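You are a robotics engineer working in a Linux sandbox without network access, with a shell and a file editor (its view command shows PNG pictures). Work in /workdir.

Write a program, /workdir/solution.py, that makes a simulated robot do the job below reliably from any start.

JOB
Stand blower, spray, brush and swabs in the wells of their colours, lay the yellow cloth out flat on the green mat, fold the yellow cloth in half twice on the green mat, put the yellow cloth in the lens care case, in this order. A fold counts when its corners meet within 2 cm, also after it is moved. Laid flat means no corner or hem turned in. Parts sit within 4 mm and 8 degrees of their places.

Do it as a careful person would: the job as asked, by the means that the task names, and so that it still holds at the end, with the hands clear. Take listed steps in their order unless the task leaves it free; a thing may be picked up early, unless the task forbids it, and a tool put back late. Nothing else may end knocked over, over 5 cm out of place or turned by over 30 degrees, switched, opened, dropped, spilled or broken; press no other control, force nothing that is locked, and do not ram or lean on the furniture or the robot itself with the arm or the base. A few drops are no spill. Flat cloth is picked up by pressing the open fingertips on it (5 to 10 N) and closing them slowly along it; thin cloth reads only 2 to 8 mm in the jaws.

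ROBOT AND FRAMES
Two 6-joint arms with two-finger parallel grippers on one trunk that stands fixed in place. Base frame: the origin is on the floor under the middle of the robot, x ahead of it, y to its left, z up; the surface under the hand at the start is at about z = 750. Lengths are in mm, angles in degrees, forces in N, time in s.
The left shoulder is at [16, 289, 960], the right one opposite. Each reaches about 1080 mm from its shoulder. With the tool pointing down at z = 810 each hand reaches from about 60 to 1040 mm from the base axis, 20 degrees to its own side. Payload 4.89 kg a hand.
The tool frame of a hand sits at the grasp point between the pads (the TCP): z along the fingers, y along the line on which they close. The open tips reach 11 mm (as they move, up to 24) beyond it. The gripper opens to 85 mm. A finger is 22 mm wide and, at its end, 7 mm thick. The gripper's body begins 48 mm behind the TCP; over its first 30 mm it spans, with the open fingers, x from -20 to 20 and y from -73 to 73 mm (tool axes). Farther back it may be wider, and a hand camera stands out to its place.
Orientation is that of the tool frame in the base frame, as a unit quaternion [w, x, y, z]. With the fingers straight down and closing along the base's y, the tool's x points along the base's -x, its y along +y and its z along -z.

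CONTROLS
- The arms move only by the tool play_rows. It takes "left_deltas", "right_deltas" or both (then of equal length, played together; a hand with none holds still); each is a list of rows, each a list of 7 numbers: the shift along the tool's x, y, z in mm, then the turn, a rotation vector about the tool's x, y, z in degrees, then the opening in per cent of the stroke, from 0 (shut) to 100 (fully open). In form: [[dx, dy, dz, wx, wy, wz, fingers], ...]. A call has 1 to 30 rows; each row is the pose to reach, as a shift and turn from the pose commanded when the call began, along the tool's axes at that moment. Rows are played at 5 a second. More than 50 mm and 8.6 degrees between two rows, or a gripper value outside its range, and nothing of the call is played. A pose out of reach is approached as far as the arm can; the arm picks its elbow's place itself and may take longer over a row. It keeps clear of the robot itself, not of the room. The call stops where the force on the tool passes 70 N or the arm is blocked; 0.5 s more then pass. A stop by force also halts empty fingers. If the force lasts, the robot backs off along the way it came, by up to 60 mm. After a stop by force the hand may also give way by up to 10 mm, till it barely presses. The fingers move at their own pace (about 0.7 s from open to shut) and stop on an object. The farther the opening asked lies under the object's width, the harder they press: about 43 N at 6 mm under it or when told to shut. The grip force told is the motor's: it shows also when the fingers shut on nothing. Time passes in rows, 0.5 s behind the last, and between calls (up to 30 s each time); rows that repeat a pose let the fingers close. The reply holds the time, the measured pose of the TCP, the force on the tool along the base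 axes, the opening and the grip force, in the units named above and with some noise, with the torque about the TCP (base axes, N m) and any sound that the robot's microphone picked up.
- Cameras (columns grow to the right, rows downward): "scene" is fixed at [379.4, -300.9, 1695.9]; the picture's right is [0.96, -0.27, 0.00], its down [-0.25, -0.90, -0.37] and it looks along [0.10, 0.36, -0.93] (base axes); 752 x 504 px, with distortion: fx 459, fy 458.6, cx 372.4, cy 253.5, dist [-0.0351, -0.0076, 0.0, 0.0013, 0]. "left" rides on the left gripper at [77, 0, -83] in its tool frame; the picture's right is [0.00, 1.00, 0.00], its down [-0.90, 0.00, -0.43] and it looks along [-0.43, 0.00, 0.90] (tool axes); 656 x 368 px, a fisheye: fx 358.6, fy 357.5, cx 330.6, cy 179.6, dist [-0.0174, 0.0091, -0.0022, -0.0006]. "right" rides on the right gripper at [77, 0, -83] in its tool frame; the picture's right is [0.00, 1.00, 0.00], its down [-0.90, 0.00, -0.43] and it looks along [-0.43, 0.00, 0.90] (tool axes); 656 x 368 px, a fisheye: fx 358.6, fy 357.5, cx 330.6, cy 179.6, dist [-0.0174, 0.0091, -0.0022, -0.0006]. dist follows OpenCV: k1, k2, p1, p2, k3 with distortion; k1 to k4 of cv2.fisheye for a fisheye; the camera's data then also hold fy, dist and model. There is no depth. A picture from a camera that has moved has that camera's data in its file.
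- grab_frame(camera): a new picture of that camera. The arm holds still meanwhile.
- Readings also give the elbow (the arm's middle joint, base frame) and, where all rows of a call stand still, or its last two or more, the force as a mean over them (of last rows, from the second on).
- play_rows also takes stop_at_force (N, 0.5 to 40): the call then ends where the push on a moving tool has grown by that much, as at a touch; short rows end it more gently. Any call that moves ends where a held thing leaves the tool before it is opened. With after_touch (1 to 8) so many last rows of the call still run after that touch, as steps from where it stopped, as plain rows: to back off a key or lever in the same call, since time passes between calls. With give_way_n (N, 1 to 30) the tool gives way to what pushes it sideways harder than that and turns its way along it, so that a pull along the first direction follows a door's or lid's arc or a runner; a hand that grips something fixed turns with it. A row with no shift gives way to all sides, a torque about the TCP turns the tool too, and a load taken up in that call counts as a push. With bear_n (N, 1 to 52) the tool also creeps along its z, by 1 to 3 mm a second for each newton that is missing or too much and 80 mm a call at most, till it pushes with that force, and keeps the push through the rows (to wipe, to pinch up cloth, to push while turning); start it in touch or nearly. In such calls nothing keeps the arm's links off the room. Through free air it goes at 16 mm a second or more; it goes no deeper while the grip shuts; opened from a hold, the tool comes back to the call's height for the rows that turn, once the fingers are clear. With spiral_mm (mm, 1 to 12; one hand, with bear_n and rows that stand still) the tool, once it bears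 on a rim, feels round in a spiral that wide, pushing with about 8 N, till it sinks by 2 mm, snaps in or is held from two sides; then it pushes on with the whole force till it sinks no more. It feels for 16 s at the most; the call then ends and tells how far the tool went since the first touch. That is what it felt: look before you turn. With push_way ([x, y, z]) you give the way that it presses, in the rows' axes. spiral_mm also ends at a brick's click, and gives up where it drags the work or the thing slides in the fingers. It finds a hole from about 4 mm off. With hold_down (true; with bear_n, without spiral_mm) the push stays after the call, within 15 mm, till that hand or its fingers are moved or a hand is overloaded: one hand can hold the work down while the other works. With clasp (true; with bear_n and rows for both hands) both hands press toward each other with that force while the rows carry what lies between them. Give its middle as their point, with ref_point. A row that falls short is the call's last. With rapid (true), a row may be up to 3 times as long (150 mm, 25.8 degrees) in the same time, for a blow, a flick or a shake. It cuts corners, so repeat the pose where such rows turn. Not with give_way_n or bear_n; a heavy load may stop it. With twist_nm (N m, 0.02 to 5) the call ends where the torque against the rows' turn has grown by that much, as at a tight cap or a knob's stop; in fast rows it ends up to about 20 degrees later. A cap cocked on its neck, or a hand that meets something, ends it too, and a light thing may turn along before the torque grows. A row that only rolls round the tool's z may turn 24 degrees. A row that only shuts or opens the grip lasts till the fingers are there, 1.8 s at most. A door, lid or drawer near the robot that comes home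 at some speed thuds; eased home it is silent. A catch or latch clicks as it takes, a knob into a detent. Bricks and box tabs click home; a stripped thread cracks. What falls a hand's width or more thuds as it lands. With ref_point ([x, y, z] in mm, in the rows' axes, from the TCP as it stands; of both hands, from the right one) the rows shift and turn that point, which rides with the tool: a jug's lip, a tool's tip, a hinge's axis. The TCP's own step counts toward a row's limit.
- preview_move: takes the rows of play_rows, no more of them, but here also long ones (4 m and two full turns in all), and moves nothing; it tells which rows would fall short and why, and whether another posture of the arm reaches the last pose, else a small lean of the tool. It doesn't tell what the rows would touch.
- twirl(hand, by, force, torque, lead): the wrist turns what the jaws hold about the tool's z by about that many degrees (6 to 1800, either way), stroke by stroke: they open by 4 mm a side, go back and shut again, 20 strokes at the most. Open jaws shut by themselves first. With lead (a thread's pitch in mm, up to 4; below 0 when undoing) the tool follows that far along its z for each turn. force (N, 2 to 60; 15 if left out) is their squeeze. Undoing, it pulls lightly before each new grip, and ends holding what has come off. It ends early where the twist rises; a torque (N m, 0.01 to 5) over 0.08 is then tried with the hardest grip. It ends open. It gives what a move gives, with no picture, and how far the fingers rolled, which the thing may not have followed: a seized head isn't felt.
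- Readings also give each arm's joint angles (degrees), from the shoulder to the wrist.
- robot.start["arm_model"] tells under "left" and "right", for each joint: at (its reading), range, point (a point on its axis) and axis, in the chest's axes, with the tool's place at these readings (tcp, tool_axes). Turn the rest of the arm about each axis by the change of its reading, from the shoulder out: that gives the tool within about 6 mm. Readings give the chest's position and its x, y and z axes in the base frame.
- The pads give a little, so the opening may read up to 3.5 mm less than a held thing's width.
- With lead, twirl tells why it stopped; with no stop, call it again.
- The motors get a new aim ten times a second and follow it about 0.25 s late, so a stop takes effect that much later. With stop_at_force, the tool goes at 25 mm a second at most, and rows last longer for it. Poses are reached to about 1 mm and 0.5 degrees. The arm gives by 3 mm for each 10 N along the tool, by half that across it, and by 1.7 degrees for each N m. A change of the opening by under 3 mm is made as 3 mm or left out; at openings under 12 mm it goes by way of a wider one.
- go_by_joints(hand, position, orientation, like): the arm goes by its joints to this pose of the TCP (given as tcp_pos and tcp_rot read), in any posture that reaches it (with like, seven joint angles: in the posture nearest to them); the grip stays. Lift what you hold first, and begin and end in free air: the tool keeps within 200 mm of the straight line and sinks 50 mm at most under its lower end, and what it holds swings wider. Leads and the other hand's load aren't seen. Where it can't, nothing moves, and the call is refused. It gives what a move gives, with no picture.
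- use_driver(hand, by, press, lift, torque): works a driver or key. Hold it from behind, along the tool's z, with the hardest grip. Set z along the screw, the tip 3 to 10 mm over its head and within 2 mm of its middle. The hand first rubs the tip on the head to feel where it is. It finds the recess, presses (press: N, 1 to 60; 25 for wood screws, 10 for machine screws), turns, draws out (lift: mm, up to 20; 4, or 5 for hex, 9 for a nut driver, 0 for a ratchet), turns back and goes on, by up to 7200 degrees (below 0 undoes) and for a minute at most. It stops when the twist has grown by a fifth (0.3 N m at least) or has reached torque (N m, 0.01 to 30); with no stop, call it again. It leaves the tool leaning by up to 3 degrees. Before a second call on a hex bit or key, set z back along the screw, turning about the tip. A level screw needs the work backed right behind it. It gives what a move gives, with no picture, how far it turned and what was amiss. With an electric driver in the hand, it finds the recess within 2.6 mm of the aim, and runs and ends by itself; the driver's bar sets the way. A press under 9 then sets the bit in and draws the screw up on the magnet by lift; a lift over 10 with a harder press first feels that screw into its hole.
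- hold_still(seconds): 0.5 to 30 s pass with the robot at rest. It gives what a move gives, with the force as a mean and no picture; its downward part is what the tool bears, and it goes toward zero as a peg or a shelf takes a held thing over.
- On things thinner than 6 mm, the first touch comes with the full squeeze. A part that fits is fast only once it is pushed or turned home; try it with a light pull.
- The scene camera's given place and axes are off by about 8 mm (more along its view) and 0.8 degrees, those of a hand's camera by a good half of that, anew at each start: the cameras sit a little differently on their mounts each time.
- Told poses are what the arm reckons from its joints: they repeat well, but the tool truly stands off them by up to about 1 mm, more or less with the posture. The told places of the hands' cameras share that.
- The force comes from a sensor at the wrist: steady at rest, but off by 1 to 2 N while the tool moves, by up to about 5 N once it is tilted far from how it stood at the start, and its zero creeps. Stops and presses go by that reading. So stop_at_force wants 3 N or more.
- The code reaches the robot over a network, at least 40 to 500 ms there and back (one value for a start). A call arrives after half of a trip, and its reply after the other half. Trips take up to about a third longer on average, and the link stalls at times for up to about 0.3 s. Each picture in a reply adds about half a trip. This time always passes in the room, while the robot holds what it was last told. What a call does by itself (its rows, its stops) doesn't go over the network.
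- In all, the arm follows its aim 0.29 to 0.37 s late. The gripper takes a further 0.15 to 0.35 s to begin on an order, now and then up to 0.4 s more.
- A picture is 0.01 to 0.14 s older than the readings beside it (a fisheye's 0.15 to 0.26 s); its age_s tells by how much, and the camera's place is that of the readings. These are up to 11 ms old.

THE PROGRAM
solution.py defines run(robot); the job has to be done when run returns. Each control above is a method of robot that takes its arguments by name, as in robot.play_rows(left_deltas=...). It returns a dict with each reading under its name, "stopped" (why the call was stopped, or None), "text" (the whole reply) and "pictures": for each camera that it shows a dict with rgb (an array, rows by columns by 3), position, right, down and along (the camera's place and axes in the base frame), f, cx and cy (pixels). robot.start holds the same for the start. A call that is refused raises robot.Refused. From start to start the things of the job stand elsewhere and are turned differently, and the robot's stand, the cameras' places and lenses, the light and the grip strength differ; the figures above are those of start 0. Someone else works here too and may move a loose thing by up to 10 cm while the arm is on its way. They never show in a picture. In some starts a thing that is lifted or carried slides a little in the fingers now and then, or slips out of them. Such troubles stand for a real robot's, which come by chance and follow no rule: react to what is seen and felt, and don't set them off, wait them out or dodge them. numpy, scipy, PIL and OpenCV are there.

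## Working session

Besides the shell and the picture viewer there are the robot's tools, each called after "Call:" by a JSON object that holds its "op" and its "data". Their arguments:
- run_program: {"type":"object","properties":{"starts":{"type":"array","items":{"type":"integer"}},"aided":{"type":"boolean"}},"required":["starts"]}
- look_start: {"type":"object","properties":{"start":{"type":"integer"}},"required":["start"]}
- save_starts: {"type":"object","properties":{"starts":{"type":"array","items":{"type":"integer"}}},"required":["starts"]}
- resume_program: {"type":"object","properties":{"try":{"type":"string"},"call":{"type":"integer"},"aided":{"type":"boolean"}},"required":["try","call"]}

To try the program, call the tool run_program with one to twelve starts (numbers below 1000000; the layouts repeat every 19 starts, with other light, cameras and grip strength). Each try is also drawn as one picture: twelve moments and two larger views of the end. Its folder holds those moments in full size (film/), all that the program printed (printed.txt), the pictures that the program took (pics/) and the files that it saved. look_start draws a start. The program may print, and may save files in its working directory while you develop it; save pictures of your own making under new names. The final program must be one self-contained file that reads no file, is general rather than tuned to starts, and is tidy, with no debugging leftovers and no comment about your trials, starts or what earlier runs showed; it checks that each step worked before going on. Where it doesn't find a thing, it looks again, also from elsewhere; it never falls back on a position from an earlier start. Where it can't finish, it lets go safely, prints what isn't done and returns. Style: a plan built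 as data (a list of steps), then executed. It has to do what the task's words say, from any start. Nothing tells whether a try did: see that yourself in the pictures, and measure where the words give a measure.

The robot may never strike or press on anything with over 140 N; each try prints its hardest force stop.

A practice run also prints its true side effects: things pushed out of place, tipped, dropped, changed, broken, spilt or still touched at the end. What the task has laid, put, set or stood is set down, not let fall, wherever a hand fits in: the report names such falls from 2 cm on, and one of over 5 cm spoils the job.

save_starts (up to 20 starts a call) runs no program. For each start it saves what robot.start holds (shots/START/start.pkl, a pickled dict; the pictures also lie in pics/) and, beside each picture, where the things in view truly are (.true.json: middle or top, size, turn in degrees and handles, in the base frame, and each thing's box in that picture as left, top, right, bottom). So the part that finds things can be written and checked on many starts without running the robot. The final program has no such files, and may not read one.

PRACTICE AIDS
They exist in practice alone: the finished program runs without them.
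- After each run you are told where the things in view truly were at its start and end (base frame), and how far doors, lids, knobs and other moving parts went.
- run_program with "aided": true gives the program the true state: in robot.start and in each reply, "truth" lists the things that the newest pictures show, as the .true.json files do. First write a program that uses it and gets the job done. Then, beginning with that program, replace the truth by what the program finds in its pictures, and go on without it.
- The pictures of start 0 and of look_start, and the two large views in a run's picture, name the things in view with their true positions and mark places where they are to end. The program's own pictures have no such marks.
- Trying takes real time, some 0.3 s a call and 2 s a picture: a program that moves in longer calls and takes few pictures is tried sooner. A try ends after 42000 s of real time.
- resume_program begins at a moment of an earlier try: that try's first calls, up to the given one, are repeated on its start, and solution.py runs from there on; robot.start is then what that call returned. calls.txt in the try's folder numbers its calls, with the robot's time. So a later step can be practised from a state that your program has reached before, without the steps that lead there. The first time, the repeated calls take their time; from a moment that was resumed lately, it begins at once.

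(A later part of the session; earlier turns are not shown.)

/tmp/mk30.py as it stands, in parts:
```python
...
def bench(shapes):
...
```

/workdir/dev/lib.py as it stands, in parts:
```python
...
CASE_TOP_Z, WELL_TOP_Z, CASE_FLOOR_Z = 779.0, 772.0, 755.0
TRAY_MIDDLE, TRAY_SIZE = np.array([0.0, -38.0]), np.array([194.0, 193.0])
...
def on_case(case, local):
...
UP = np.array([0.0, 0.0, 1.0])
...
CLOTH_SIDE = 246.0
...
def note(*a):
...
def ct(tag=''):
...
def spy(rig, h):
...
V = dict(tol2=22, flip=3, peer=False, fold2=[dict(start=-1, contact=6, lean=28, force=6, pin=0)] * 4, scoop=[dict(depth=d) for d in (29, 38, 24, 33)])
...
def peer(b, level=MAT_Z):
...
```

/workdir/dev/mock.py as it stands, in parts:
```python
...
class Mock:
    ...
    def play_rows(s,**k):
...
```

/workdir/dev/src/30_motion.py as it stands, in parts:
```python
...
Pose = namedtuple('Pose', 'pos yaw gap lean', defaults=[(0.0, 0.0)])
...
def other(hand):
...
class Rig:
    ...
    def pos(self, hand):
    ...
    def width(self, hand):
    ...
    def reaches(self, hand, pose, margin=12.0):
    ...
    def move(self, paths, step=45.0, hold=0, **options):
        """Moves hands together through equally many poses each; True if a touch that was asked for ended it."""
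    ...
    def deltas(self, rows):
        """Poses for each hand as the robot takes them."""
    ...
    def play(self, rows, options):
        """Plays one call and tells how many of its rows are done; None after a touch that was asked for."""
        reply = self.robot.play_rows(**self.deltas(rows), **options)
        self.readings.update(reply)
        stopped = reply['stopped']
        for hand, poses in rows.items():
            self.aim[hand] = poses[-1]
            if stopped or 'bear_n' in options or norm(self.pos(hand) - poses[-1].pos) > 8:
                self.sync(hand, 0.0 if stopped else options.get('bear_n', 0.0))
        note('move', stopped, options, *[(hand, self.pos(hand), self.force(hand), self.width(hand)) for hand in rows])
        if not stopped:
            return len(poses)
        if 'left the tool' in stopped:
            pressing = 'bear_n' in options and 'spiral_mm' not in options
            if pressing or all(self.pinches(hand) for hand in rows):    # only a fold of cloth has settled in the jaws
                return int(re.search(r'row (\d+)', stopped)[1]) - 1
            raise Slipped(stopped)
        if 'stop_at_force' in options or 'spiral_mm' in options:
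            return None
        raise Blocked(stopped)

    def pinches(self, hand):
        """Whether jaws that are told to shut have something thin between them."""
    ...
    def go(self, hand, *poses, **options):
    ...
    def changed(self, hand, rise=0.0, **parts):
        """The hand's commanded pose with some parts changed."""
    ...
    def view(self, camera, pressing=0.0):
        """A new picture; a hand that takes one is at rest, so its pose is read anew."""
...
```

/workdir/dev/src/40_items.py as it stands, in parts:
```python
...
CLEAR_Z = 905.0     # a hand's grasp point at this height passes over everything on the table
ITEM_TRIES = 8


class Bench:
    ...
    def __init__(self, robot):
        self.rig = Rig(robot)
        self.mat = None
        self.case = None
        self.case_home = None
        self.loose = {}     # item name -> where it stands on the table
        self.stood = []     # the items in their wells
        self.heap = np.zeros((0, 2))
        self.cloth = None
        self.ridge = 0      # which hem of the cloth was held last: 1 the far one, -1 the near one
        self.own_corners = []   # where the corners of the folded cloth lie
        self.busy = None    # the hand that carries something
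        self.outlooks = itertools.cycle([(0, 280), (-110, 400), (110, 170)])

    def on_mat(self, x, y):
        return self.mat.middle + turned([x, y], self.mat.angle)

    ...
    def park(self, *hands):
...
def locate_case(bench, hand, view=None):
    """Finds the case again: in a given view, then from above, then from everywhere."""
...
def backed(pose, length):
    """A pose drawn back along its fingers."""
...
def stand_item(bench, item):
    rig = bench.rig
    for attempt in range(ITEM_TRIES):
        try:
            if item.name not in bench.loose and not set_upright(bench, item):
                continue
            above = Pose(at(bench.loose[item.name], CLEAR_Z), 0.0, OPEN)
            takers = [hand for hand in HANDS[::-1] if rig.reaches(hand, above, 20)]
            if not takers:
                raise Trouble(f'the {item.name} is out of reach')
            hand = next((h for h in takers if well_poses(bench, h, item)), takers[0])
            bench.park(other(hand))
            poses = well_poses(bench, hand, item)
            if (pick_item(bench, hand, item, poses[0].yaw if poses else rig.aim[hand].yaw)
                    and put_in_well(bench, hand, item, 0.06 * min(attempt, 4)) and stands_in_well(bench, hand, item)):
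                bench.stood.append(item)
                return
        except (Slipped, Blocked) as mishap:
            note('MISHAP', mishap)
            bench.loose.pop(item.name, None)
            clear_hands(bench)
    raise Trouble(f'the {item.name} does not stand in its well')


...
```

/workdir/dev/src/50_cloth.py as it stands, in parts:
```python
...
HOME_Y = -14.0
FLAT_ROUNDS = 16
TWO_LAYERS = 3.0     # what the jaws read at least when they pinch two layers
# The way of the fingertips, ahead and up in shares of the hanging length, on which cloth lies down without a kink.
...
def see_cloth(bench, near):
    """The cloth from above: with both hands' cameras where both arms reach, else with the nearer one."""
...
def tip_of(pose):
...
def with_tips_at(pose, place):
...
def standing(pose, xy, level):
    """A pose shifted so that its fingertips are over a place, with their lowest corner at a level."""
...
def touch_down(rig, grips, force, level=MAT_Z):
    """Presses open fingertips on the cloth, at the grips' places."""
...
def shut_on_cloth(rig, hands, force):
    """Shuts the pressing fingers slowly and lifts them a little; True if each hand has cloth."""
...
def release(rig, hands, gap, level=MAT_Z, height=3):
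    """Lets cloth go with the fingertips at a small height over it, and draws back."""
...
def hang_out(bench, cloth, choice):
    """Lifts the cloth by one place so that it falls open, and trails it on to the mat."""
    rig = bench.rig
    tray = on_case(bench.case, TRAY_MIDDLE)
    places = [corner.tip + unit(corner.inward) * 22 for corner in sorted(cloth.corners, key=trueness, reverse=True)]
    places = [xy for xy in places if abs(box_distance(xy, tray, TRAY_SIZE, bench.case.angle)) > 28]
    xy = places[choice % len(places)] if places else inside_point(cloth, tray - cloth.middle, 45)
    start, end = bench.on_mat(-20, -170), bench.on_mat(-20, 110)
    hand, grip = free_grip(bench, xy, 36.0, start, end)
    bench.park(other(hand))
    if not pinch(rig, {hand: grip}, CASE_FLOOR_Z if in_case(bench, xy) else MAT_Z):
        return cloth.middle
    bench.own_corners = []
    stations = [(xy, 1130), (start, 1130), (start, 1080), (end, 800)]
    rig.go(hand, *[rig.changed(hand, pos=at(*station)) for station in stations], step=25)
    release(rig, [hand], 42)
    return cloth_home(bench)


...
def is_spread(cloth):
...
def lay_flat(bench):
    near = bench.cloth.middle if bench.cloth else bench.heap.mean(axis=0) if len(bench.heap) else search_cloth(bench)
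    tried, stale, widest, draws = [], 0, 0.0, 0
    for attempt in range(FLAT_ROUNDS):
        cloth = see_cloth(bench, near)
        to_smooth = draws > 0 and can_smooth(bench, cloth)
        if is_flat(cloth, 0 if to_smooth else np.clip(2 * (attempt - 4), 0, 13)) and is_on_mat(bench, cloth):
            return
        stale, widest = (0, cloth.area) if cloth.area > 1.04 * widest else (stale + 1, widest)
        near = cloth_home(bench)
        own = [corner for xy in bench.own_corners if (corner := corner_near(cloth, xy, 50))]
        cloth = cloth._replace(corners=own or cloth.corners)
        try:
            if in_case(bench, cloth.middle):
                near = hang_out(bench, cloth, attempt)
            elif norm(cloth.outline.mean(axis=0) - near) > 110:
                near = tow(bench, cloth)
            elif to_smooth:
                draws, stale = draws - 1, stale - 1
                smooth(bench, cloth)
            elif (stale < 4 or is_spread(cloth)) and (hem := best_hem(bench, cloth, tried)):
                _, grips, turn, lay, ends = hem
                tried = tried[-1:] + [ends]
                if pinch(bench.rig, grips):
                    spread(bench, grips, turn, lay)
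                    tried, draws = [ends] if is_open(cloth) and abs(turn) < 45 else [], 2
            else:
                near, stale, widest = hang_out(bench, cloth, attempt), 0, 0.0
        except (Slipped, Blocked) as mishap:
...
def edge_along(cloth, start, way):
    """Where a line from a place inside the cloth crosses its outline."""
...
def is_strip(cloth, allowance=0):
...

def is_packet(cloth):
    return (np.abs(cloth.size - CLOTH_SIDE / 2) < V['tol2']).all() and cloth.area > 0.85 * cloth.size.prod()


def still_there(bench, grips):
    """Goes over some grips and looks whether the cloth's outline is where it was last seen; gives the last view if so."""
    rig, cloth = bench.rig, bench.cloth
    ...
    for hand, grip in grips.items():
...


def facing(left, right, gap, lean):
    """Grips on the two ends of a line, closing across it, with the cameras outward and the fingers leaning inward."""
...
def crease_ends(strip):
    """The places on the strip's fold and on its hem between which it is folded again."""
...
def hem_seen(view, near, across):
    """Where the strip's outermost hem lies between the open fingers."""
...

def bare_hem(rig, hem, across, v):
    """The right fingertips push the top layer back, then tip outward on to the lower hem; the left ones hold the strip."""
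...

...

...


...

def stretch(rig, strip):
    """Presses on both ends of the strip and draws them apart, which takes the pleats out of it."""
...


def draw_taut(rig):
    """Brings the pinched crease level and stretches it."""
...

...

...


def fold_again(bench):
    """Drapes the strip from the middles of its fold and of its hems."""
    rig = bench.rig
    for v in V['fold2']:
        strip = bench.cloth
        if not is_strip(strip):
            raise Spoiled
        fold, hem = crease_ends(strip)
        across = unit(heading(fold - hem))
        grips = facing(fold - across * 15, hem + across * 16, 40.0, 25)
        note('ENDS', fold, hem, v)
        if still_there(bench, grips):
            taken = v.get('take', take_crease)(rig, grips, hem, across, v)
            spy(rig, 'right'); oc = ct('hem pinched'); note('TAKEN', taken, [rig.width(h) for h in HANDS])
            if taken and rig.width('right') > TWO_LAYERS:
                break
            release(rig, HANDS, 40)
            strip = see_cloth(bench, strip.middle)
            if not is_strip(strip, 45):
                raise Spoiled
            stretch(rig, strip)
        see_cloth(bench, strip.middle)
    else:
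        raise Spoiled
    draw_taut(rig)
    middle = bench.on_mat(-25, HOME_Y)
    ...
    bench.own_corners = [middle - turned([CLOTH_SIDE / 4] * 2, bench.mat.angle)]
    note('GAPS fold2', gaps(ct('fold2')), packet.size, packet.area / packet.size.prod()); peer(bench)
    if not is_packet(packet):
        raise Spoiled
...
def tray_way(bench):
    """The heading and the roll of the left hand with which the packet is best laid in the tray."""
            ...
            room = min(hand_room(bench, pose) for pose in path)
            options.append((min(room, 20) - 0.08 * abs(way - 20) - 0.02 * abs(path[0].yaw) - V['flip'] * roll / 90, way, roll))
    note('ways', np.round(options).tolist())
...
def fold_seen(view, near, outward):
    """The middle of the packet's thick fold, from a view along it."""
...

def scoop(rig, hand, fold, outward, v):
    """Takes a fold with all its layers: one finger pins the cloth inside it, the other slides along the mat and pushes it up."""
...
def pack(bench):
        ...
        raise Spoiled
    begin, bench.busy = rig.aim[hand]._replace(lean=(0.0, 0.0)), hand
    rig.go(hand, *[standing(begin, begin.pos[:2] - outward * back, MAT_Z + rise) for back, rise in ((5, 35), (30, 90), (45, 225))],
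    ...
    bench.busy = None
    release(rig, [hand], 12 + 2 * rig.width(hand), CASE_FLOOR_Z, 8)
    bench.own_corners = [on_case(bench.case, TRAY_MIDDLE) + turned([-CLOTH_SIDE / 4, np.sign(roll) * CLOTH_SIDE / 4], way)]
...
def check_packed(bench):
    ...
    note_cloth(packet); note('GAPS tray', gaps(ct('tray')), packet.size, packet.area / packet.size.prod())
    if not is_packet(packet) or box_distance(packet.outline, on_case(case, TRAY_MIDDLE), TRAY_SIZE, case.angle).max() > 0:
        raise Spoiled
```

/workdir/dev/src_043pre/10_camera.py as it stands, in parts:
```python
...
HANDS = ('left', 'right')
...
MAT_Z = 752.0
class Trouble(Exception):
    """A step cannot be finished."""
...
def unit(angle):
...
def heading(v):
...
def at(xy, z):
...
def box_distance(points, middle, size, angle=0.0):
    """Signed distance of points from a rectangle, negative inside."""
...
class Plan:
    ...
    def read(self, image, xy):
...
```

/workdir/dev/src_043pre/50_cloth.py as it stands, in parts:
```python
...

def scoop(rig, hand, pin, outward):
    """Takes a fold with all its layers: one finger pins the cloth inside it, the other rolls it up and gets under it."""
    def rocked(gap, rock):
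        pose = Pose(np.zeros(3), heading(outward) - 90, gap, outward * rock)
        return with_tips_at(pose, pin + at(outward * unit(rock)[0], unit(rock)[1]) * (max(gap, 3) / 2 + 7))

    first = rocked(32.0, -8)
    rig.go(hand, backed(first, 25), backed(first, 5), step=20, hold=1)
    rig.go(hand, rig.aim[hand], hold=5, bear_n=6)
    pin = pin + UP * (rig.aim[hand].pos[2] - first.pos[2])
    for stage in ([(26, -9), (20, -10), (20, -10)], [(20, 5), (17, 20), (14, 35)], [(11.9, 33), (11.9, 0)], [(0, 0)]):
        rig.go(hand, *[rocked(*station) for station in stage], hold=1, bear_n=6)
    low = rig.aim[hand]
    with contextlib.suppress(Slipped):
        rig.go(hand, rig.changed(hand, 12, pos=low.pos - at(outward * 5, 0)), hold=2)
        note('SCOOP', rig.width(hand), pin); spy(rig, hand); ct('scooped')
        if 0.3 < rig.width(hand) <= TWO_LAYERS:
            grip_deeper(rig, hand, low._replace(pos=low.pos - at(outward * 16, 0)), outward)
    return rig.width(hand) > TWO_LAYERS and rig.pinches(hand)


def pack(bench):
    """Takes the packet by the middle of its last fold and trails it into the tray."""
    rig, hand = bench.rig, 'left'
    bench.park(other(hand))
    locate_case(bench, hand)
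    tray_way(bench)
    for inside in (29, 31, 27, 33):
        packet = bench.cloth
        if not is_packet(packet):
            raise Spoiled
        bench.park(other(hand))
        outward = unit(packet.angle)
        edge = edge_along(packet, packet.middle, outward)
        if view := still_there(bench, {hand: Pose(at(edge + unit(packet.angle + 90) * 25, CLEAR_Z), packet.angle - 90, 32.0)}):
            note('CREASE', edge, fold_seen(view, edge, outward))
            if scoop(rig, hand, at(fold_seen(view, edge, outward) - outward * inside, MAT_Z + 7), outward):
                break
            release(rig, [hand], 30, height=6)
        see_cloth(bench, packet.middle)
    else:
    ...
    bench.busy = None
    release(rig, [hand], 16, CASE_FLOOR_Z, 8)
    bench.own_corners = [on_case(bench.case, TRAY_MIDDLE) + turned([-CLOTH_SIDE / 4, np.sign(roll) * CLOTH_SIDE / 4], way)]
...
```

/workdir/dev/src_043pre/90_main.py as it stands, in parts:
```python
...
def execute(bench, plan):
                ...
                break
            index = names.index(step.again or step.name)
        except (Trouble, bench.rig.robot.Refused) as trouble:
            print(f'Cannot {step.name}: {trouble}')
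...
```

```bash
cd /workdir; for d in runs/043_start*; do echo == $d; grep -E "TRUE seen|outline|TAUT |DRAW left|MISHAP|STATE (flat|strip|packet|tray)|SETBACK|NOT FLAT|PINCH" $d/log.txt | python3 -c "
import sys,re
out=[]
for l in sys.stdin:
    m=re.match(r'\[(\d+) ([\d.]+)\|(\d+)\] (\w+)(.*)',l)
    if not m: continue
    c,t,r,k,rest=m.groups()
    if k=='TRUE':
        o=re.search(r'open ([\d.]+) top ([\d.]+) sides (.*)',rest); cur=f'{r}s o{o[1]} t{float(o[2])-752:.0f} '+','.join(str(int(float(x))) for x in o[3].strip('[]').split(','))
    elif k=='outline':
        a=re.search(r'area ([\d.]+)',rest)[1]; angs=re.findall(r'\], (\d+), ',rest); out.append('\n  '+cur+f' a{a} <'+' '.join(angs)+'>')
    elif k=='TAUT': out.append(' S'+rest.split()[0]+'/'+rest.split()[-1][:4])
    elif k=='DRAW': out.append(' D')
    elif k=='PINCH': out.append(' p')
    else: out.append(' '+k+rest[:25].strip())
print(''.join(out))
"; done
```

```text
== runs/043_start171

  336s o0.39 t48 86,137,212,119 a0.37 <84 93 67 132 149 142> p
  548s o0.51 t39 150,132,226,188 a0.49 <91 83 95 21 125> p S207.82/0.0
  892s o0.92 t20 240,234,239,230 a0.94 <99 56 91 93> D
  962s o1.0 t11 245,240,240,243 a1.0 <95 92 91 94> D
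  1015s o0.99 t10 244,239,242,245 a1.0 <93 91 94 94> p S218.1/180.
  1311s o0.96 t16 246,230,244,229 a0.95 <80 91 90 91> D
  1429s o1.0 t8 247,247,246,242 a1.01 <92 80 93 92> STATEflat0 p
  1944s o0.52 t20 248,3,248,17 a0.51 <90 90 111 92> STATEstrip0 p SETBACKSlipped('stopped in row
  2471s o0.23 t50 110,61,73,26 a0.23 <86 149 96 139 123 84> p S143.82/0.0
  2863s o0.5 t28 240,187,216,25 a0.49 <92 96 90> p S304.9/180.
  3136s o0.42 t28 207,186,188,197 a0.4 <143 65 93 146 87 148> p S196.2/0.0
  3502s o0.94 t26 247,228,192,244 a0.94 <88 131 89 90> D
  3575s o0.92 t22 244,234,212,233 a0.93 <88 83 89 87> p S215.4/180.
  3827s o0.96 t16 234,244,227,246 a0.94 <84 98 91 85> D
== runs/043_start172

  297s o0.4 t43 85,115,210,152 a0.39 <100 67 126 83> p
  561s o0.56 t31 212,81,231,164 a0.54 <89 85 85 57 135>
  741s o0.58 t30 211,86,233,158 a0.56 <89 82 64 54 135> p S151.1/0.0
  1002s o0.87 t27 202,239,242,177 a0.88 <85 98 140 134 102> p S212.2/0.0
  1321s o0.95 t18 243,228,231,235 a0.95 <100 87 77 90> D
  1422s o0.99 t10 246,244,241,244 a1.0 <91 94 86 90> D
  1497s o0.99 t11 246,245,242,245 a1.01 <92 93 86 86> STATEflat0 p
  1980s o0.53 t14 246,2,246,4 a0.51 <97 91 87 93> STATEstrip0 p
  2404s o0.46 t29 207,3,210,4 a0.44 <96 93 93 102> SETBACKSlipped('stopped in row
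  2552s o0.52 t14 241,3,231,11 a0.5 <91 91 92 100> p S215.01/180.
  2799s o0.95 t16 243,229,238,222 a0.95 <91 92 93 92> D
  2852s o1.0 t8 244,244,248,243 a1.01 <98 87 91 90> STATEflat1 p
  3132s o0.53 t13 246,4,247,3 a0.52 <94 88 87 99> STATEstrip1 p
  3568s o0.45 t32 212,6,216,3 a0.44 <96 93 92 96>
  3688s o0.51 t12 242,5,248,6 a0.5 <92 95 89 91> p
== runs/043_start175

  247s o0.35 t50 85,89,180,111 a0.33 <146 108 90 135 97 69 116> p
  538s o0.43 t38 117,80,128,164 a0.42 <96 78 94 130 119> p S148.9/0.0
  908s o0.86 t21 190,231,235,245 a0.87 <96 80 100 90> p S218.81/0.0
  1249s o0.96 t15 232,242,234,242 a0.96 <86 87 85 94> D
  1361s o0.99 t7 243,245,245,244 a1.01 <85 89 98 94> STATEflat0 p
  1876s o0.52 t9 3,246,3,245 a0.52 <90 89 90 95> STATEstrip0 p
  2532s o0.27 t20 3,13,14,10 a0.27 <95 104 97 95> STATEpacket0
  2975s o0.26 t29 14,13,7,12 a0.27 <93 93 90 94> STATEtray0
  2983s o0.26 t29 14,13,7,12 a0.27 <93 96 90 94> p
  3236s o0.38 t36 25,220,7,207 a0.37 <97 92 77 132> p S243.4/0.0
  3534s o1.0 t15 247,245,232,245 a0.99 <90 90 76 89> D
  3614s o0.99 t9 248,236,245,247 a0.99 <91 88 81 94> D
  3706s o1.0 t9 249,233,247,249 a1.0 <90 88 85 96> p
== runs/043_start176

  322s o0.38 t46 97,128,168,142 a0.36 <81 118 66 143> p
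  595s o0.49 t35 191,67,132,171 a0.49 <96 89 97 131 139>
  784s o0.49 t31 190,59,132,172 a0.48 <97 81 103 139 134> p S199.62/180.
  1050s o0.95 t18 223,231,231,190 a0.95 <106 89 132 134 106> p S202.7/0.0
  1440s o0.96 t17 227,244,230,237 a0.97 <94 95 88 96> D
  1555s o1.0 t9 243,246,247,246 a1.02 <91 93 89 92> STATEflat0 p
  2033s o0.52 t10 2,248,6,244 a0.52 <90 90 87 88> STATEstrip0 p
  2411s o0.45 t29 2,216,13,202 a0.44 <91 89 92 89> SETBACKSlipped('stopped in row
  2559s o0.51 t12 5,249,7,237 a0.51 <87 92 87 83> p S216.11/180.
  2838s o0.47 t25 10,243,18,231 a0.47 <100 87 93 110> p S221.8/0.0
  3106s o0.52 t16 27,244,15,240 a0.53 <112 91 90 93> p S223.01/0.0
  3389s o0.53 t16 37,245,19,240 a0.54 <85 139 89 87 94> p S219.31/180.
  3648s o0.43 t26 27,248,21,236 a0.44 <111 90 98 103> p S216.3/0.0
== runs/043_start179

  373s o0.37 t51 88,136,212,110 a0.35 <84 133 94 69 128> p
  637s o0.37 t34 105,124,161,173 a0.37 <90 129 81 93 130 99> p S146.33/0.0
  1007s o0.84 t19 236,231,173,240 a0.85 <97 89 103 88> p S213.82/180.
  1315s o0.96 t16 244,232,242,224 a0.95 <85 92 91 90> D
  1430s o1.0 t13 245,247,242,237 a1.0 <93 87 89 86> STATEflat0 p
  1967s o0.53 t10 245,5,249,2 a0.52 <90 89 93 93> STATEstrip0 p
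  2644s o0.26 t20 11,14,3,3 a0.26 <92 144 126 93 90> STATEpacket0
  3083s o0.27 t39 52,13,2,53 a0.28 <100 93 105 111 99> STATEtray0
  3091s o0.27 t39 52,13,2,53 a0.28 <103 92 105 113 101>
  3345s o0.27 t40 59,11,16,39 a0.28 <94 108 118 118 97> p
  3632s o0.32 t42 162,64,120,133 a0.31 <115 90 114 62 71> p S249.71/0.0
== runs/043_start181

  230s o0.38 t52 91,144,210,114 a0.37 <80 96 71 122> p
  515s o0.54 t37 166,70,225,181 a0.53 <86 99 129> p S180.5/0.0
  833s o0.87 t29 188,237,239,188 a0.89 <88 91 110 93> p S218.4/180.
  1061s o0.94 t16 229,247,227,210 a0.93 <91 99 97 87> p S198.0/0.0
  1447s o0.97 t15 241,244,224,235 a0.98 <95 71 99 92> D
  1547s o1.0 t13 246,246,232,240 a1.01 <91 92 105 89> D
  1643s o1.0 t13 246,246,232,239 a1.01 <91 89 108 87> STATEflat0 p
  2133s o0.53 t11 247,3,243,6 a0.51 <93 88 92 92> STATEstrip0 p
  2702s o0.27 t18 13,6,6,9 a0.27 <98 98 91 101> STATEpacket0
  2865s o0.26 t22 13,8,5,12 a0.26 <106 103 76 105>
  3038s o0.26 t24 12,6,4,12 a0.27 <103 103 82 106>
  3490s o0.27 t27 28,6,5,27 a0.29 <114 101 92 95> STATEtray0
  3498s o0.27 t27 28,6,5,27 a0.29 <117 99 91 95> p
  3810s o0.29 t34 194,170,12,24 a0.28 <85 111 107 143 109 125>
== runs/043_start183

  226s o0.34 t43 94,110,168,138 a0.32 <136 113 126 67 137> p
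  525s o0.44 t39 180,43,141,165 a0.43 <97 111 84 125 112> p MISHAPstopped in row 3 (right
  821s o0.3 t52 131,134,22,99 a0.29 <147 95 98 113 115 32 127> p
  915s o0.31 t47 131,137,26,98 a0.3 <142 96 112 117 140 124> p MISHAPstopped in row 8 (left h
  1362s o0.31 t54 112,51,112,90 a0.3 <132 105 120 55 82>
  1700s o0.32 t54 114,43,114,98 a0.31 <129 121 123 118 49 78> p
  2079s o0.38 t50 141,173,107,100 a0.38 <124 130 134 142 118 27>
  2371s o0.4 t50 144,159,117,105 a0.39 <133 122 116 145 76> NOTFLAT the yellow cloth do
  2614s o0.42 t46 145,156,113,106 a0.4 <135 127 124 136 82>
  2624s o0.42 t46 145,156,113,106 a0.4 <137 128 125 134 55> p S180.72/0.0
  2922s o0.63 t26 191,166,215,115 a0.63 <94 122 67 98> p S198.5/180.
  3126s o0.84 t22 230,193,239,222 a0.83 <96 97 93 141 59> p S207.21/0.0
  3419s o0.98 t17 233,241,243,226 a0.98 <91 93 126 128 96> D
  3492s o1.0 t12 239,245,244,243 a1.0 <93 94 104 89> D
  3548s o0.99 t12 238,244,245,242 a0.99 <92 92 106 88> p S218.91/180.
  3857s o0.96 t16 239,233,246,225 a0.95 <98 95 108 75>
== runs/043_start184

  352s o0.34 t55 86,128,203,96 a0.33 <89 96 71 132> p
  634s o0.37 t47 207,77,211,194 a0.36 <134 84 134 94 39> p S183.2/0.0
  933s o0.91 t21 244,209,219,236 a0.9 <93 78 72 93> p S216.2/180.
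  1152s o0.95 t16 246,230,240,222 a0.94 <93 90 84 89> D
  1272s o1.0 t8 248,244,246,244 a1.0 <88 87 80 94> STATEflat0 p
  1794s o0.53 t10 248,3,249,3 a0.51 <89 88 91 89> STATEstrip0 p
  2283s o0.43 t27 203,7,215,8 a0.41 <90 92 93 87>
  2390s o0.49 t22 242,4,241,6 a0.47 <90 103 95 84> p
  2719s o0.44 t31 211,5,213,2 a0.43 <90 98 92 89>
  2797s o0.5 t10 246,2,247,2 a0.49 <90 99 92 93> p SETBACKSlipped('stopped in row
  3249s o0.22 t54 51,43,58,39 a0.22 <96 149 139 131 91> p S244.91/180.
  3622s o0.47 t35 180,200,180,77 a0.46 <140 54 90 66> p S234.6/0.0
== runs/043_start188

  336s o0.43 t45 88,152,213,131 a0.42 <89 91 65 134> p
  624s o0.5 t38 70,160,148,173 a0.48 <101 130 87 96 142 116> p S162.2/0.0
  973s o0.89 t20 242,232,217,213 a0.91 <95 96 139 134 87> p S218.8/180.
  1221s o0.96 t16 244,229,241,224 a0.95 <87 97 99 87> D
  1340s o0.99 t8 244,243,246,244 a1.01 <99 91 92 92> STATEflat0 p
  1854s o0.53 t11 246,6,246,5 a0.52 <91 87 89 93> STATEstrip0 p SETBACKSlipped('stopped in row
  2426s o0.24 t49 62,31,71,34 a0.24 <142 108 113 100> p S143.51/0.0
  2837s o0.32 t45 82,48,175,58 a0.32 <94 69 146 138 107> p S186.0/180.
  3057s o0.67 t29 205,149,210,224 a0.68 <139 60 102 81 85> p S225.4/0.0
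  3423s o0.97 t15 235,237,228,242 a0.98 <100 88 100 93> D
  3516s o0.97 t13 239,234,239,242 a0.98 <103 97 99 84> D
  3586s o0.97 t14 239,235,240,243 a0.98 <105 84 96 86> STATEflat1 p
== runs/043_start195

  334s o0.38 t46 97,128,168,142 a0.36 <137 83 117 65 140> p
  585s o0.48 t38 190,60,155,168 a0.47 <94 57 99 108>
  781s o0.51 t31 195,67,164,175 a0.5 <89 118 84 97 97> p S204.71/0.0
  1104s o0.86 t20 222,245,156,215 a0.88 <87 87 95 97> p S211.2/180.
  1455s o0.95 t15 232,233,233,217 a0.94 <98 92 91 93> p S203.6/0.0
  1820s o0.95 t15 239,232,243,233 a0.97 <100 81 87 86> D
  1919s o1.0 t6 245,242,244,247 a1.02 <94 91 89 85> STATEflat0 p
  2356s o0.53 t9 246,5,248,2 a0.52 <90 87 91 90> STATEstrip0 p
  2838s o0.27 t28 15,13,22,16 a0.27 <99 124 133 104 92> STATEpacket0
  3032s o0.26 t29 17,13,23,17 a0.26 <95 114 123 104 94>
  3286s o0.27 t30 17,15,25,29 a0.27 <95 130 129 107 87>
  3523s o0.27 t28 15,17,26,29 a0.27 <95 129 130 108 90>
== runs/043_start200

  232s o0.38 t52 91,144,210,114 a0.36 <80 96 69 122> p
  535s o0.45 t38 163,102,153,149 a0.44 <129 94 85 80 128>
  737s o0.47 t39 161,115,147,146 a0.45 <131 98 98 80> p S181.6/0.0
  1106s o0.83 t27 234,242,150,192 a0.85 <100 86 78 99> p S214.21/180.
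  1412s o0.95 t17 230,246,228,233 a0.95 <89 99 91 90> D
  1535s o1.0 t8 245,247,242,242 a1.02 <92 98 93 94> STATEflat0 p
  2017s o0.53 t12 5,247,7,245 a0.52 <93 90 87 89> STATEstrip0 p
  2652s o0.27 t23 8,13,12,11 a0.27 <90 106 107 98> STATEpacket0
  2813s o0.25 t27 15,12,19,8 a0.25 <88 143 126 100 93>
  3025s o0.25 t23 16,10,19,8 a0.25 <89 124 106 94>
  3483s o0.28 t25 28,14,12,17 a0.29 <93 138 124 103 98> STATEtray0
  3491s o0.28 t25 28,14,12,17 a0.29 <92 135 127 106 99> p
  3841s o0.35 t33 43,204,18,203 a0.37 <134 116 104 101 93>
== runs/043_start202

  226s o0.34 t43 94,110,168,138 a0.32 <134 111 123 67 137> p
  546s o0.36 t43 97,91,155,171 a0.34 <88 94 141 133> p S173.91/0.0
  897s o0.77 t26 168,238,158,189 a0.79 <87 101 121 95> p S218.72/180.
  1139s o0.93 t16 229,244,228,213 a0.93 <94 92 89 83> p S209.8/0.0
  1537s o0.97 t16 243,228,237,231 a0.98 <97 88 89 88> D
  1667s o1.0 t6 246,244,241,244 a1.02 <93 89 92 90> STATEflat0 p
  2197s o0.53 t10 244,1,247,5 a0.52 <93 87 91 90> STATEstrip0 p
  2827s o0.27 t16 14,7,9,7 a0.28 <91 95 94 95> STATEpacket0
  3062s o0.27 t18 10,6,6,7 a0.27 <92 101 89 90>
  3315s o0.26 t18 10,6,8,11 a0.27 <93 95 91 91>
  3810s o0.27 t52 24,102,58,119 a0.28 <108 133 104 88 142 99>
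  3810s o0.27 t52 24,102,58,119 a0.28 <108 133 104 88 142 99> SETBACKSpoiled() t call last):
  3819s o0.27 t52 24,102,58,119 a0.28 <109 132 106 92 143 99>
```

```bash
cd /workdir; grep -h "left the tool" runs/043_start*/log.txt | grep -v bear_n | grep " move " | cut -c1-260; echo; grep -c "left the tool" runs/043_start*/log.txt; echo; sed -n '/|56[0-9]\] outline/,/|74[0-9]\] outline/p' runs/043_start172/log.txt | cut -c1-250
```

```text
[122 284.1|2217] move stopped in row 3 (left hand): the held thing left the tool; the commanded pose is now the measured one {} ('left', array([558.9,  66.5, 811.6]), array([-0.3,  0.2, -0.6]), 37.2)
[47 112.9|690] move stopped in row 3 (left hand): the held thing left the tool; the commanded pose is now the measured one {} ('left', array([650.8,  -5.9, 788.2]), array([ 0.1, -0.1,  0.2]), 1.9) ('right', array([ 511.2, -139.9,  790.3]), array([ 0. ,  0.3, -
[143 308.6|2507] move stopped in row 3 (right hand): the held thing left the tool; the commanded pose is now the measured one {} ('left', array([484.8,  95.5, 812.6]), array([ 1. , -0.2, -0.1]), 64.0) ('right', array([596.8, -84. , 812.4]), array([ 0.4,  0.4, 
[47 117.2|739] move stopped in row 3 (right hand): the held thing left the tool; the commanded pose is now the measured one {} ('left', array([751.2,  37.6, 789.3]), array([-0.2,  0. , -0.8]), 7.6) ('right', array([653.8, -67.5, 787.2]), array([ 0.1, -0.3,  0.
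[129 302.4|2510] move stopped in row 3 (left hand): the held thing left the tool; the commanded pose is now the measured one {} ('left', array([581.7, 141.4, 810.8]), array([ 0.2, -0.8, -1.2]), 64.4) ('right', array([702. , -28.2, 811.2]), array([-0.2,  0.6, -
[158 380.4|3276] move stopped in row 3 (left hand): the held thing left the tool; the commanded pose is now the measured one {} ('left', array([622.5, 343.2, 795.3]), array([-0.3,  0.5,  0. ]), 0.0)
[34 90.2|670] move stopped in row 3 (right hand): the held thing left the tool; the commanded pose is now the measured one {'stop_at_force': 3} ('left', array([ 604.5,  181.7, 1068.5]), array([ 0.9, -0.4, -0.4]), 2.4) ('right', array([ 604.6,    9.7, 1067.6]),
[59 153.7|1102] move stopped in row 8 (left hand): the held thing left the tool; the commanded pose is now the measured one {} ('left', array([535.9, 133.2, 939.4]), array([ 0.2,  0.2, -0.7]), 0.0) ('right', array([620.7,  16.1, 937.8]), array([-0.2, -0.4, -1.
[73 191.9|1591] move stopped in row 3 (left hand): the held thing left the tool; the commanded pose is now the measured one {} ('left', array([457.3, 131. , 789.8]), array([ 0.3,  0.2, -0.7]), 0.0) ('right', array([594.6,  73. , 792.8]), array([-0.5, -0.3, -0.
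[96 251.1|2292] move stopped in row 3 (right hand): the held thing left the tool; the commanded pose is now the measured one {} ('left', array([536.8, 202.8, 792.3]), array([ 0.7, -0.4, -0.3]), 3.1) ('right', array([502.5,   5.9, 788.2]), array([-1. ,  0.2, -0
[106 276.2|2538] move stopped in row 3 (right hand): the held thing left the tool; the commanded pose is now the measured one {} ('left', array([513.1, 219.6, 790.4]), array([ 0.6,  0. , -0.3]), 3.6) ('right', array([487.5,  -1.7, 788.3]), array([-0.2,  0.1, -
[169 392.5|3030] move stopped in row 3 (left hand): the held thing left the tool; the commanded pose is now the measured one {} ('left', array([660.7,  57.5, 814.1]), array([-0.5,  0.2, -0.6]), 40.0)
[108 252.8|2179] move stopped in row 3 (left hand): the held thing left the tool; the commanded pose is now the measured one {} ('left', array([705.1,  14.4, 812. ]), array([ 0.1,  0.8, -0.8]), 41.1)
[47 124.2|722] move stopped in row 3 (left hand): the held thing left the tool; the commanded pose is now the measured one {} ('left', array([618.7, 137. , 789. ]), array([ 0.2, -0.3, -0.9]), 0.0) ('right', array([611. , -23.4, 787.5]), array([-0.1,  0.3, -0.5
[32 92.4|680] move stopped in row 3 (right hand): the held thing left the tool; the commanded pose is now the measured one {} ('left', array([736.8,  -8.2, 786.9]), array([ 0.2,  0.2, -1.4]), 2.1) ('right', array([ 660. , -144.5,  790. ]), array([-0.4, -0.5,  

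runs/043_start171/log.txt:4
runs/043_start172/log.txt:4
runs/043_start175/log.txt:0
runs/043_start176/log.txt:5
runs/043_start179/log.txt:1
runs/043_start181/log.txt:0
runs/043_start183/log.txt:8
runs/043_start184/log.txt:3
runs/043_start188/log.txt:3
runs/043_start195/log.txt:1
runs/043_start200/log.txt:1
runs/043_start202/log.txt:0

[43 97.5|561] outline area 0.54 [529.82 -33.02] [197.06 223.96] -39.31 [([453, -93], 89, 3.3, 1), ([499, -159], 85, 0.5, 1), ([670, 0], 85, 0.9, 1), ([529, 110], 57, 1.8, 14), ([483, 64], 135, 2.9, 67)]
[43 97.5|561] hems [(1.64, 47, 0, [[499, -159], [670, 0]]), (0.92, -51, 0, [[670, 0], [529, 110]]), (0.63, 66, 0, [[453, -93], [670, 0]]), (0.42, -4, 180, [[483, 64], [499, -159]])]
[44 102.7|576] move None {} ('left', array([650.8,  -6.1, 781.5]), array([ 0.3, -0.1,  0.5]), 33.6) ('right', array([ 511.6, -140.6,  781.1]), array([0.2, 0.1, 0.6]), 34.0)
[45 104.6|592] move None {'bear_n': 7} ('left', array([651.1,  -6.4, 777.2]), array([-0.5,  0.8,  6.4]), 34.0) ('right', array([ 511.6, -140.7,  776.4]), array([-1.9,  0.1,  8. ]), 34.4)
[46 111.8|678] move None {'bear_n': 7} ('left', array([650.4,  -5.9, 778. ]), array([-1.8,  1.4,  6.9]), 7.9) ('right', array([ 511. , -140.1,  777.9]), array([-0.1, -0.4,  0.7]), 0.0)
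[47 112.9|690] move stopped in row 3 (left hand): the held thing left the tool; the commanded pose is now the measured one {} ('left', array([650.8,  -5.9, 788.2]), array([ 0.1, -0.1,  0.2]), 1.9) ('right', array([ 511.2, -139.9,  790.3]), array([ 0.
[48 113.8|699] move None {} ('left', array([652.4,  -4.8, 783.8]), array([2.1, 4.4, 9.5]), 1.9) ('right', array([ 511.1, -139.8,  779.5]), array([-0.5,  0.2,  0.3]), 0.0)
[49 116.5|720] move None {} ('left', array([652.1,  -4.3, 785.4]), array([ 0.6, -0.6,  0.3]), 40.0) ('right', array([ 511. , -139.8,  779.4]), array([-0.4,  0.4,  0.1]), 40.0)
[50 118.0|727] move None {} ('left', array([650.8,  -6.2, 849.4]), array([ 0.5, -0.4, -0.5]), 40.0) ('right', array([ 510.7, -140.9,  848.9]), array([-0.3,  0.4, -0.1]), 40.0)
[51 122.7|738] move None {} ('left', array([ 486.1,  126.1, 1117.4]), array([ 0.4, -0.6, -0.1]), 85.2) ('right', array([ 484.6, -134. , 1116.7]), array([-0.1, -0.1, -0.4]), 85.2)
[52 122.7|739] view left
[53 122.7|741] view right
[53 122.7|741] TRUE seen [[541, 100, 754], [454, -92, 754], [506, -161, 751], [668, 6, 758]] open 0.58 top 782.0 sides [211.0, 86.0, 233.0, 158.0]
[53 122.7|741] outline area 0.56 [530.91 -32.55] [202.23 228.39] -37.23 [([453, -93], 89, 3.7, 1), ([501, -158], 82, 1.4, 4), ([669, 4], 64, 1.4, 2), ([523, 113], 54, 2.0, 22), ([479, 65], 135, 3.3, 70)]
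```

```bash
cd /workdir/dev; cp -r src src_043; python3 - <<'E'
import re
def sub(path, old, new, count=1):
    s=open(path).read(); assert s.count(old)>=1, (path, old); assert count!=1 or s.count(old)==1, (path, old, s.count(old))
    open(path,'w').write(s.replace(old,new))
def between(path, a, b, new):
    s=open(path).read(); i=s.index(a); j=s.index(b,i); open(path,'w').write(s[:i]+new+s[j:])
M='src/30_motion.py'; C='src/50_cloth.py'; I='src/40_items.py'; P='src/90_main.py'
sub(M,"""        reply = self.robot.play_rows(**self.deltas(rows), **options)
""","""        holders = [hand for hand in rows if self.aim[hand].gap < max(7, self.width(hand) - 2)]
        reply = self.robot.play_rows(**self.deltas(rows), **options)
""")
sub(M,"if pressing or all(self.pinches(hand) for hand in rows):    # only a fold of cloth has settled in the jaws",
      "if pressing or all(self.pinches(hand) for hand in holders):     # only some cloth has settled at the jaws")
between(C,"def bare_hem(","def stretch(",'''def bare_hem(rig, hem, across):
    """The right fingertips push the top layer back, then tip outward on to the lower hem; the left ones hold the strip."""
    def pressing(lean, edge, level):
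        pose = rig.changed('right', lean=across * lean)
        return standing(pose, edge + across * 11 * unit(lean)[0], level)

    def press(*poses):
        rig.move({'left': [rig.aim['left']] * len(poses), 'right': poses}, step=3, hold=1, bear_n=6)

    level = tip_of(rig.aim['right'])[2]
    press(pressing(0, hem + across * 5.5, level))
    edge = hem_seen(rig.view('right', 6), hem, across) + across * 6.5; ct('dragged')
    press(*[pressing(lean, edge, level - min(lean / 8, 1.5)) for lean in np.linspace(0, 30, 5)])


def take_crease(rig, grips, hem, across, inset):
    """Pinches the strip's fold and both its hems; False if a layer is missed."""
    touch_down(rig, {'left': grips['left'], 'right': Pose(at(hem + across * inset, CLEAR_Z), grips['right'].yaw, 40.0)}, 6); spy(rig, 'right')
    bare_hem(rig, hem, across)
    rig.move({hand: [rig.aim[hand]] for hand in HANDS}, hold=3, bear_n=7); spy(rig, 'right'); ct('pressed')
    return shut_on_cloth(rig, HANDS, 7) and rig.width('right') > TWO_LAYERS


''')
between(C,"def fold_again(","    draw_taut(rig)",'''def fold_again(bench):
    """Drapes the strip from the middles of its fold and of its hems."""
    rig = bench.rig
    for inset in HEM_INSETS:
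        strip = bench.cloth
        if not is_strip(strip):
            raise Spoiled
        fold, hem = crease_ends(strip)
        across = unit(heading(fold - hem))
        grips = facing(fold - across * 15, hem + across * 16, 40.0, 25)
        note('ENDS', fold, hem, inset)
        if still_there(bench, grips):
            taken = take_crease(rig, grips, hem, across, inset)
            spy(rig, 'right'); ct('hem pinched'); note('TAKEN', taken, [rig.width(h) for h in HANDS])
            if taken:
                break
            release(rig, HANDS, 40)
            strip = see_cloth(bench, strip.middle)
            if not is_strip(strip, 45):
                raise Spoiled
            stretch(rig, strip)
        see_cloth(bench, strip.middle)
    else:
        raise Spoiled
''')
sub(C,"""; peer(bench)
    if not is_packet(packet):""","""
    if not is_packet(packet, bench.leeway):""")
sub(C,"TWO_LAYERS = 3.0 ","HEM_INSETS = (3.5, 5.5, 1.5, 3.5)\nTWO_LAYERS = 3.0 ")
between(C,"def is_packet(","def still_there(",'''def is_packet(cloth, allowance):
    """Corners that miss each other make the twice folded cloth longer or wider than half its side, or less square."""
    return (cloth.size.max() < CLOTH_SIDE / 2 + 12.5 + allowance and cloth.size.min() > CLOTH_SIDE / 2 - 4 - allowance
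            and cloth.area > (0.925 - allowance / 200) * cloth.size.prod())


''')
between(C,"def scoop(","    begin, bench.busy",'''def scoop(rig, hand, pin, outward):
    """Takes a fold with all its layers: one finger pins the cloth inside it, the other rolls it up and gets under it."""
    def rocked(gap, rock):
        pose = Pose(np.zeros(3), heading(outward) - 90, gap, outward * rock)
        return with_tips_at(pose, pin + at(outward * unit(rock)[0], unit(rock)[1]) * (max(gap, 3) / 2 + 7))

    first = rocked(32.0, -8)
    rig.go(hand, backed(first, 25), backed(first, 5), step=20, hold=1)
    rig.go(hand, rig.aim[hand], hold=5, bear_n=6); spy(rig, hand)
    pin = pin + UP * (rig.aim[hand].pos[2] - first.pos[2])
    for stage in ([(26, -9), (20, -10), (20, -10)], [(20, 5), (17, 20), (14, 35)], [(11.9, 33), (11.9, 0)], [(0, 0)]):
        rig.go(hand, *[rocked(*station) for station in stage], hold=1, bear_n=6); spy(rig, hand)
    with contextlib.suppress(Slipped):
        rig.go(hand, rig.changed(hand, 12), hold=2)
    note('SCOOP', rig.width(hand), pin); spy(rig, hand); ct('scooped')
    return rig.pinches(hand) and rig.width(hand) > TWO_LAYERS


def pack(bench):
    """Takes the packet by the middle of its last fold and trails it into the tray."""
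    rig, hand = bench.rig, 'left'
    bench.park(other(hand))
    locate_case(bench, hand)
    tray_way(bench)
    for depth in (29, 31, 27, 33):
        packet = bench.cloth
        if not is_packet(packet, bench.leeway + 10):
            raise Spoiled
        bench.park(other(hand))
        outward = unit(packet.angle)
        edge = edge_along(packet, packet.middle, outward)
        if view := still_there(bench, {hand: Pose(at(edge + unit(packet.angle + 90) * 25, CLEAR_Z), packet.angle - 90, 32.0)}):
            note('CREASE', edge, fold_seen(view, edge, outward))
            if scoop(rig, hand, at(fold_seen(view, edge, outward) - outward * depth, MAT_Z + 7), outward):
                break
            release(rig, [hand], 30, height=6)
        see_cloth(bench, packet.middle)
    else:
        raise Spoiled
''')
sub(C,"release(rig, [hand], 12 + 2 * rig.width(hand), CASE_FLOOR_Z, 8)","release(rig, [hand], 16, CASE_FLOOR_Z, 8)")
sub(C,"- V['flip'] * roll / 90","- roll / 30")
sub(C,"    if not is_packet(packet) or box_distance(packet.outline, on_case(case, TRAY_MIDDLE), TRAY_SIZE, case.angle).max() > 0:\n",
      "    inside = box_distance(packet.outline, on_case(case, TRAY_MIDDLE), TRAY_SIZE, case.angle).max() < 0\n    if not (inside and is_packet(packet, bench.leeway + 3)):\n")
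sub(C,"    stations = [(xy, 1130), (start, 1130), (start, 1080), (end, 800)]\n",
"""    top = max((z for z in (1180, 1230) if all(rig.reaches(hand, grip._replace(pos=at(p, z))) for p in (xy, start))), default=1130)
    stations = [(xy, top), (start, top), (start, 1080), (end, 800)]
""")
sub(C,"""        cloth = see_cloth(bench, near)
        to_smooth""","""        bench.mind_time()
        cloth = see_cloth(bench, near)
        to_smooth""")
sub(C,"elif (stale < 4 or is_spread(cloth))","elif (stale < 3 or is_spread(cloth))")
sub(C,"FLAT_ROUNDS = 16","FLAT_ROUNDS = 22")
sub(I,"ITEM_TRIES = 8\n","ITEM_TRIES = 8\nTIME_LIMIT = 1450.0\n")
sub(I,"        self.busy = None    # the hand that carries something\n","        self.busy = None    # the hand that carries something\n        self.leeway = 0.0   # by how much the folded cloth may be larger than a neat one\n")
sub(I,"    def on_mat(self, x, y):","""    def mind_time(self):
        if self.rig.readings['time_s'] > TIME_LIMIT:
            raise Trouble('it takes too long')

    def on_mat(self, x, y):""")
sub(I,"""    for attempt in range(ITEM_TRIES):
        try:""","""    for attempt in range(ITEM_TRIES):
        bench.mind_time()
        try:""")
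sub(P,"            index = names.index(step.again or step.name)\n","            bench.leeway = max(bench.rig.readings['time_s'] - 1000, 0) / 40\n            index = names.index(step.again or step.name)\n")
E
grep -n "CLOTH_SIDE =" src/*.py; grep -n "V\[" src/*.py; sed -n 1,60p src/10_camera.py
```

```text
src/20_vision.py:458:CLOTH_SIDE = 246.0
"""Stands four lens care items in their wells, spreads and folds the cloth, and packs it.

Lengths are in mm, angles in degrees, forces in N; places are in the base frame.
"""
import contextlib
import functools
import itertools
import re
from collections import namedtuple

import cv2
import numpy as np
from scipy import ndimage
from scipy.optimize import least_squares, minimize
from scipy.spatial.transform import Rotation as Rot

HANDS = ('left', 'right')
TABLE_Z = 750.0
MAT_Z = 752.0


class Trouble(Exception):
    """A step cannot be finished."""


# ---------------------------------------------------------------- plane geometry

def unit(angle):
    return np.array([np.cos(np.radians(angle)), np.sin(np.radians(angle))])


def heading(v):
    return float(np.degrees(np.arctan2(v[1], v[0])))


def turned(points, angle):
    c, s = unit(angle)
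    return np.asarray(points, float) @ np.array([[c, s], [-s, c]])


def wrap(angle, near=0.0, period=360.0):
    return (angle - near + period / 2) % period - period / 2 + near


def norm(v):
    return np.linalg.norm(v, axis=-1)


def at(xy, z):
    return np.array([xy[0], xy[1], z], float)


def box_corners(middle, size, angle=0.0):
    signs = np.array([[1, 1], [-1, 1], [-1, -1], [1, -1]])
    return turned(signs * np.asarray(size) / 2, angle) + middle


def box_distance(points, middle, size, angle=0.0):
    """Signed distance of points from a rectangle, negative inside."""
    q = np.abs(turned(np.asarray(points) - middle, -angle)) - np.asarray(size) / 2
```

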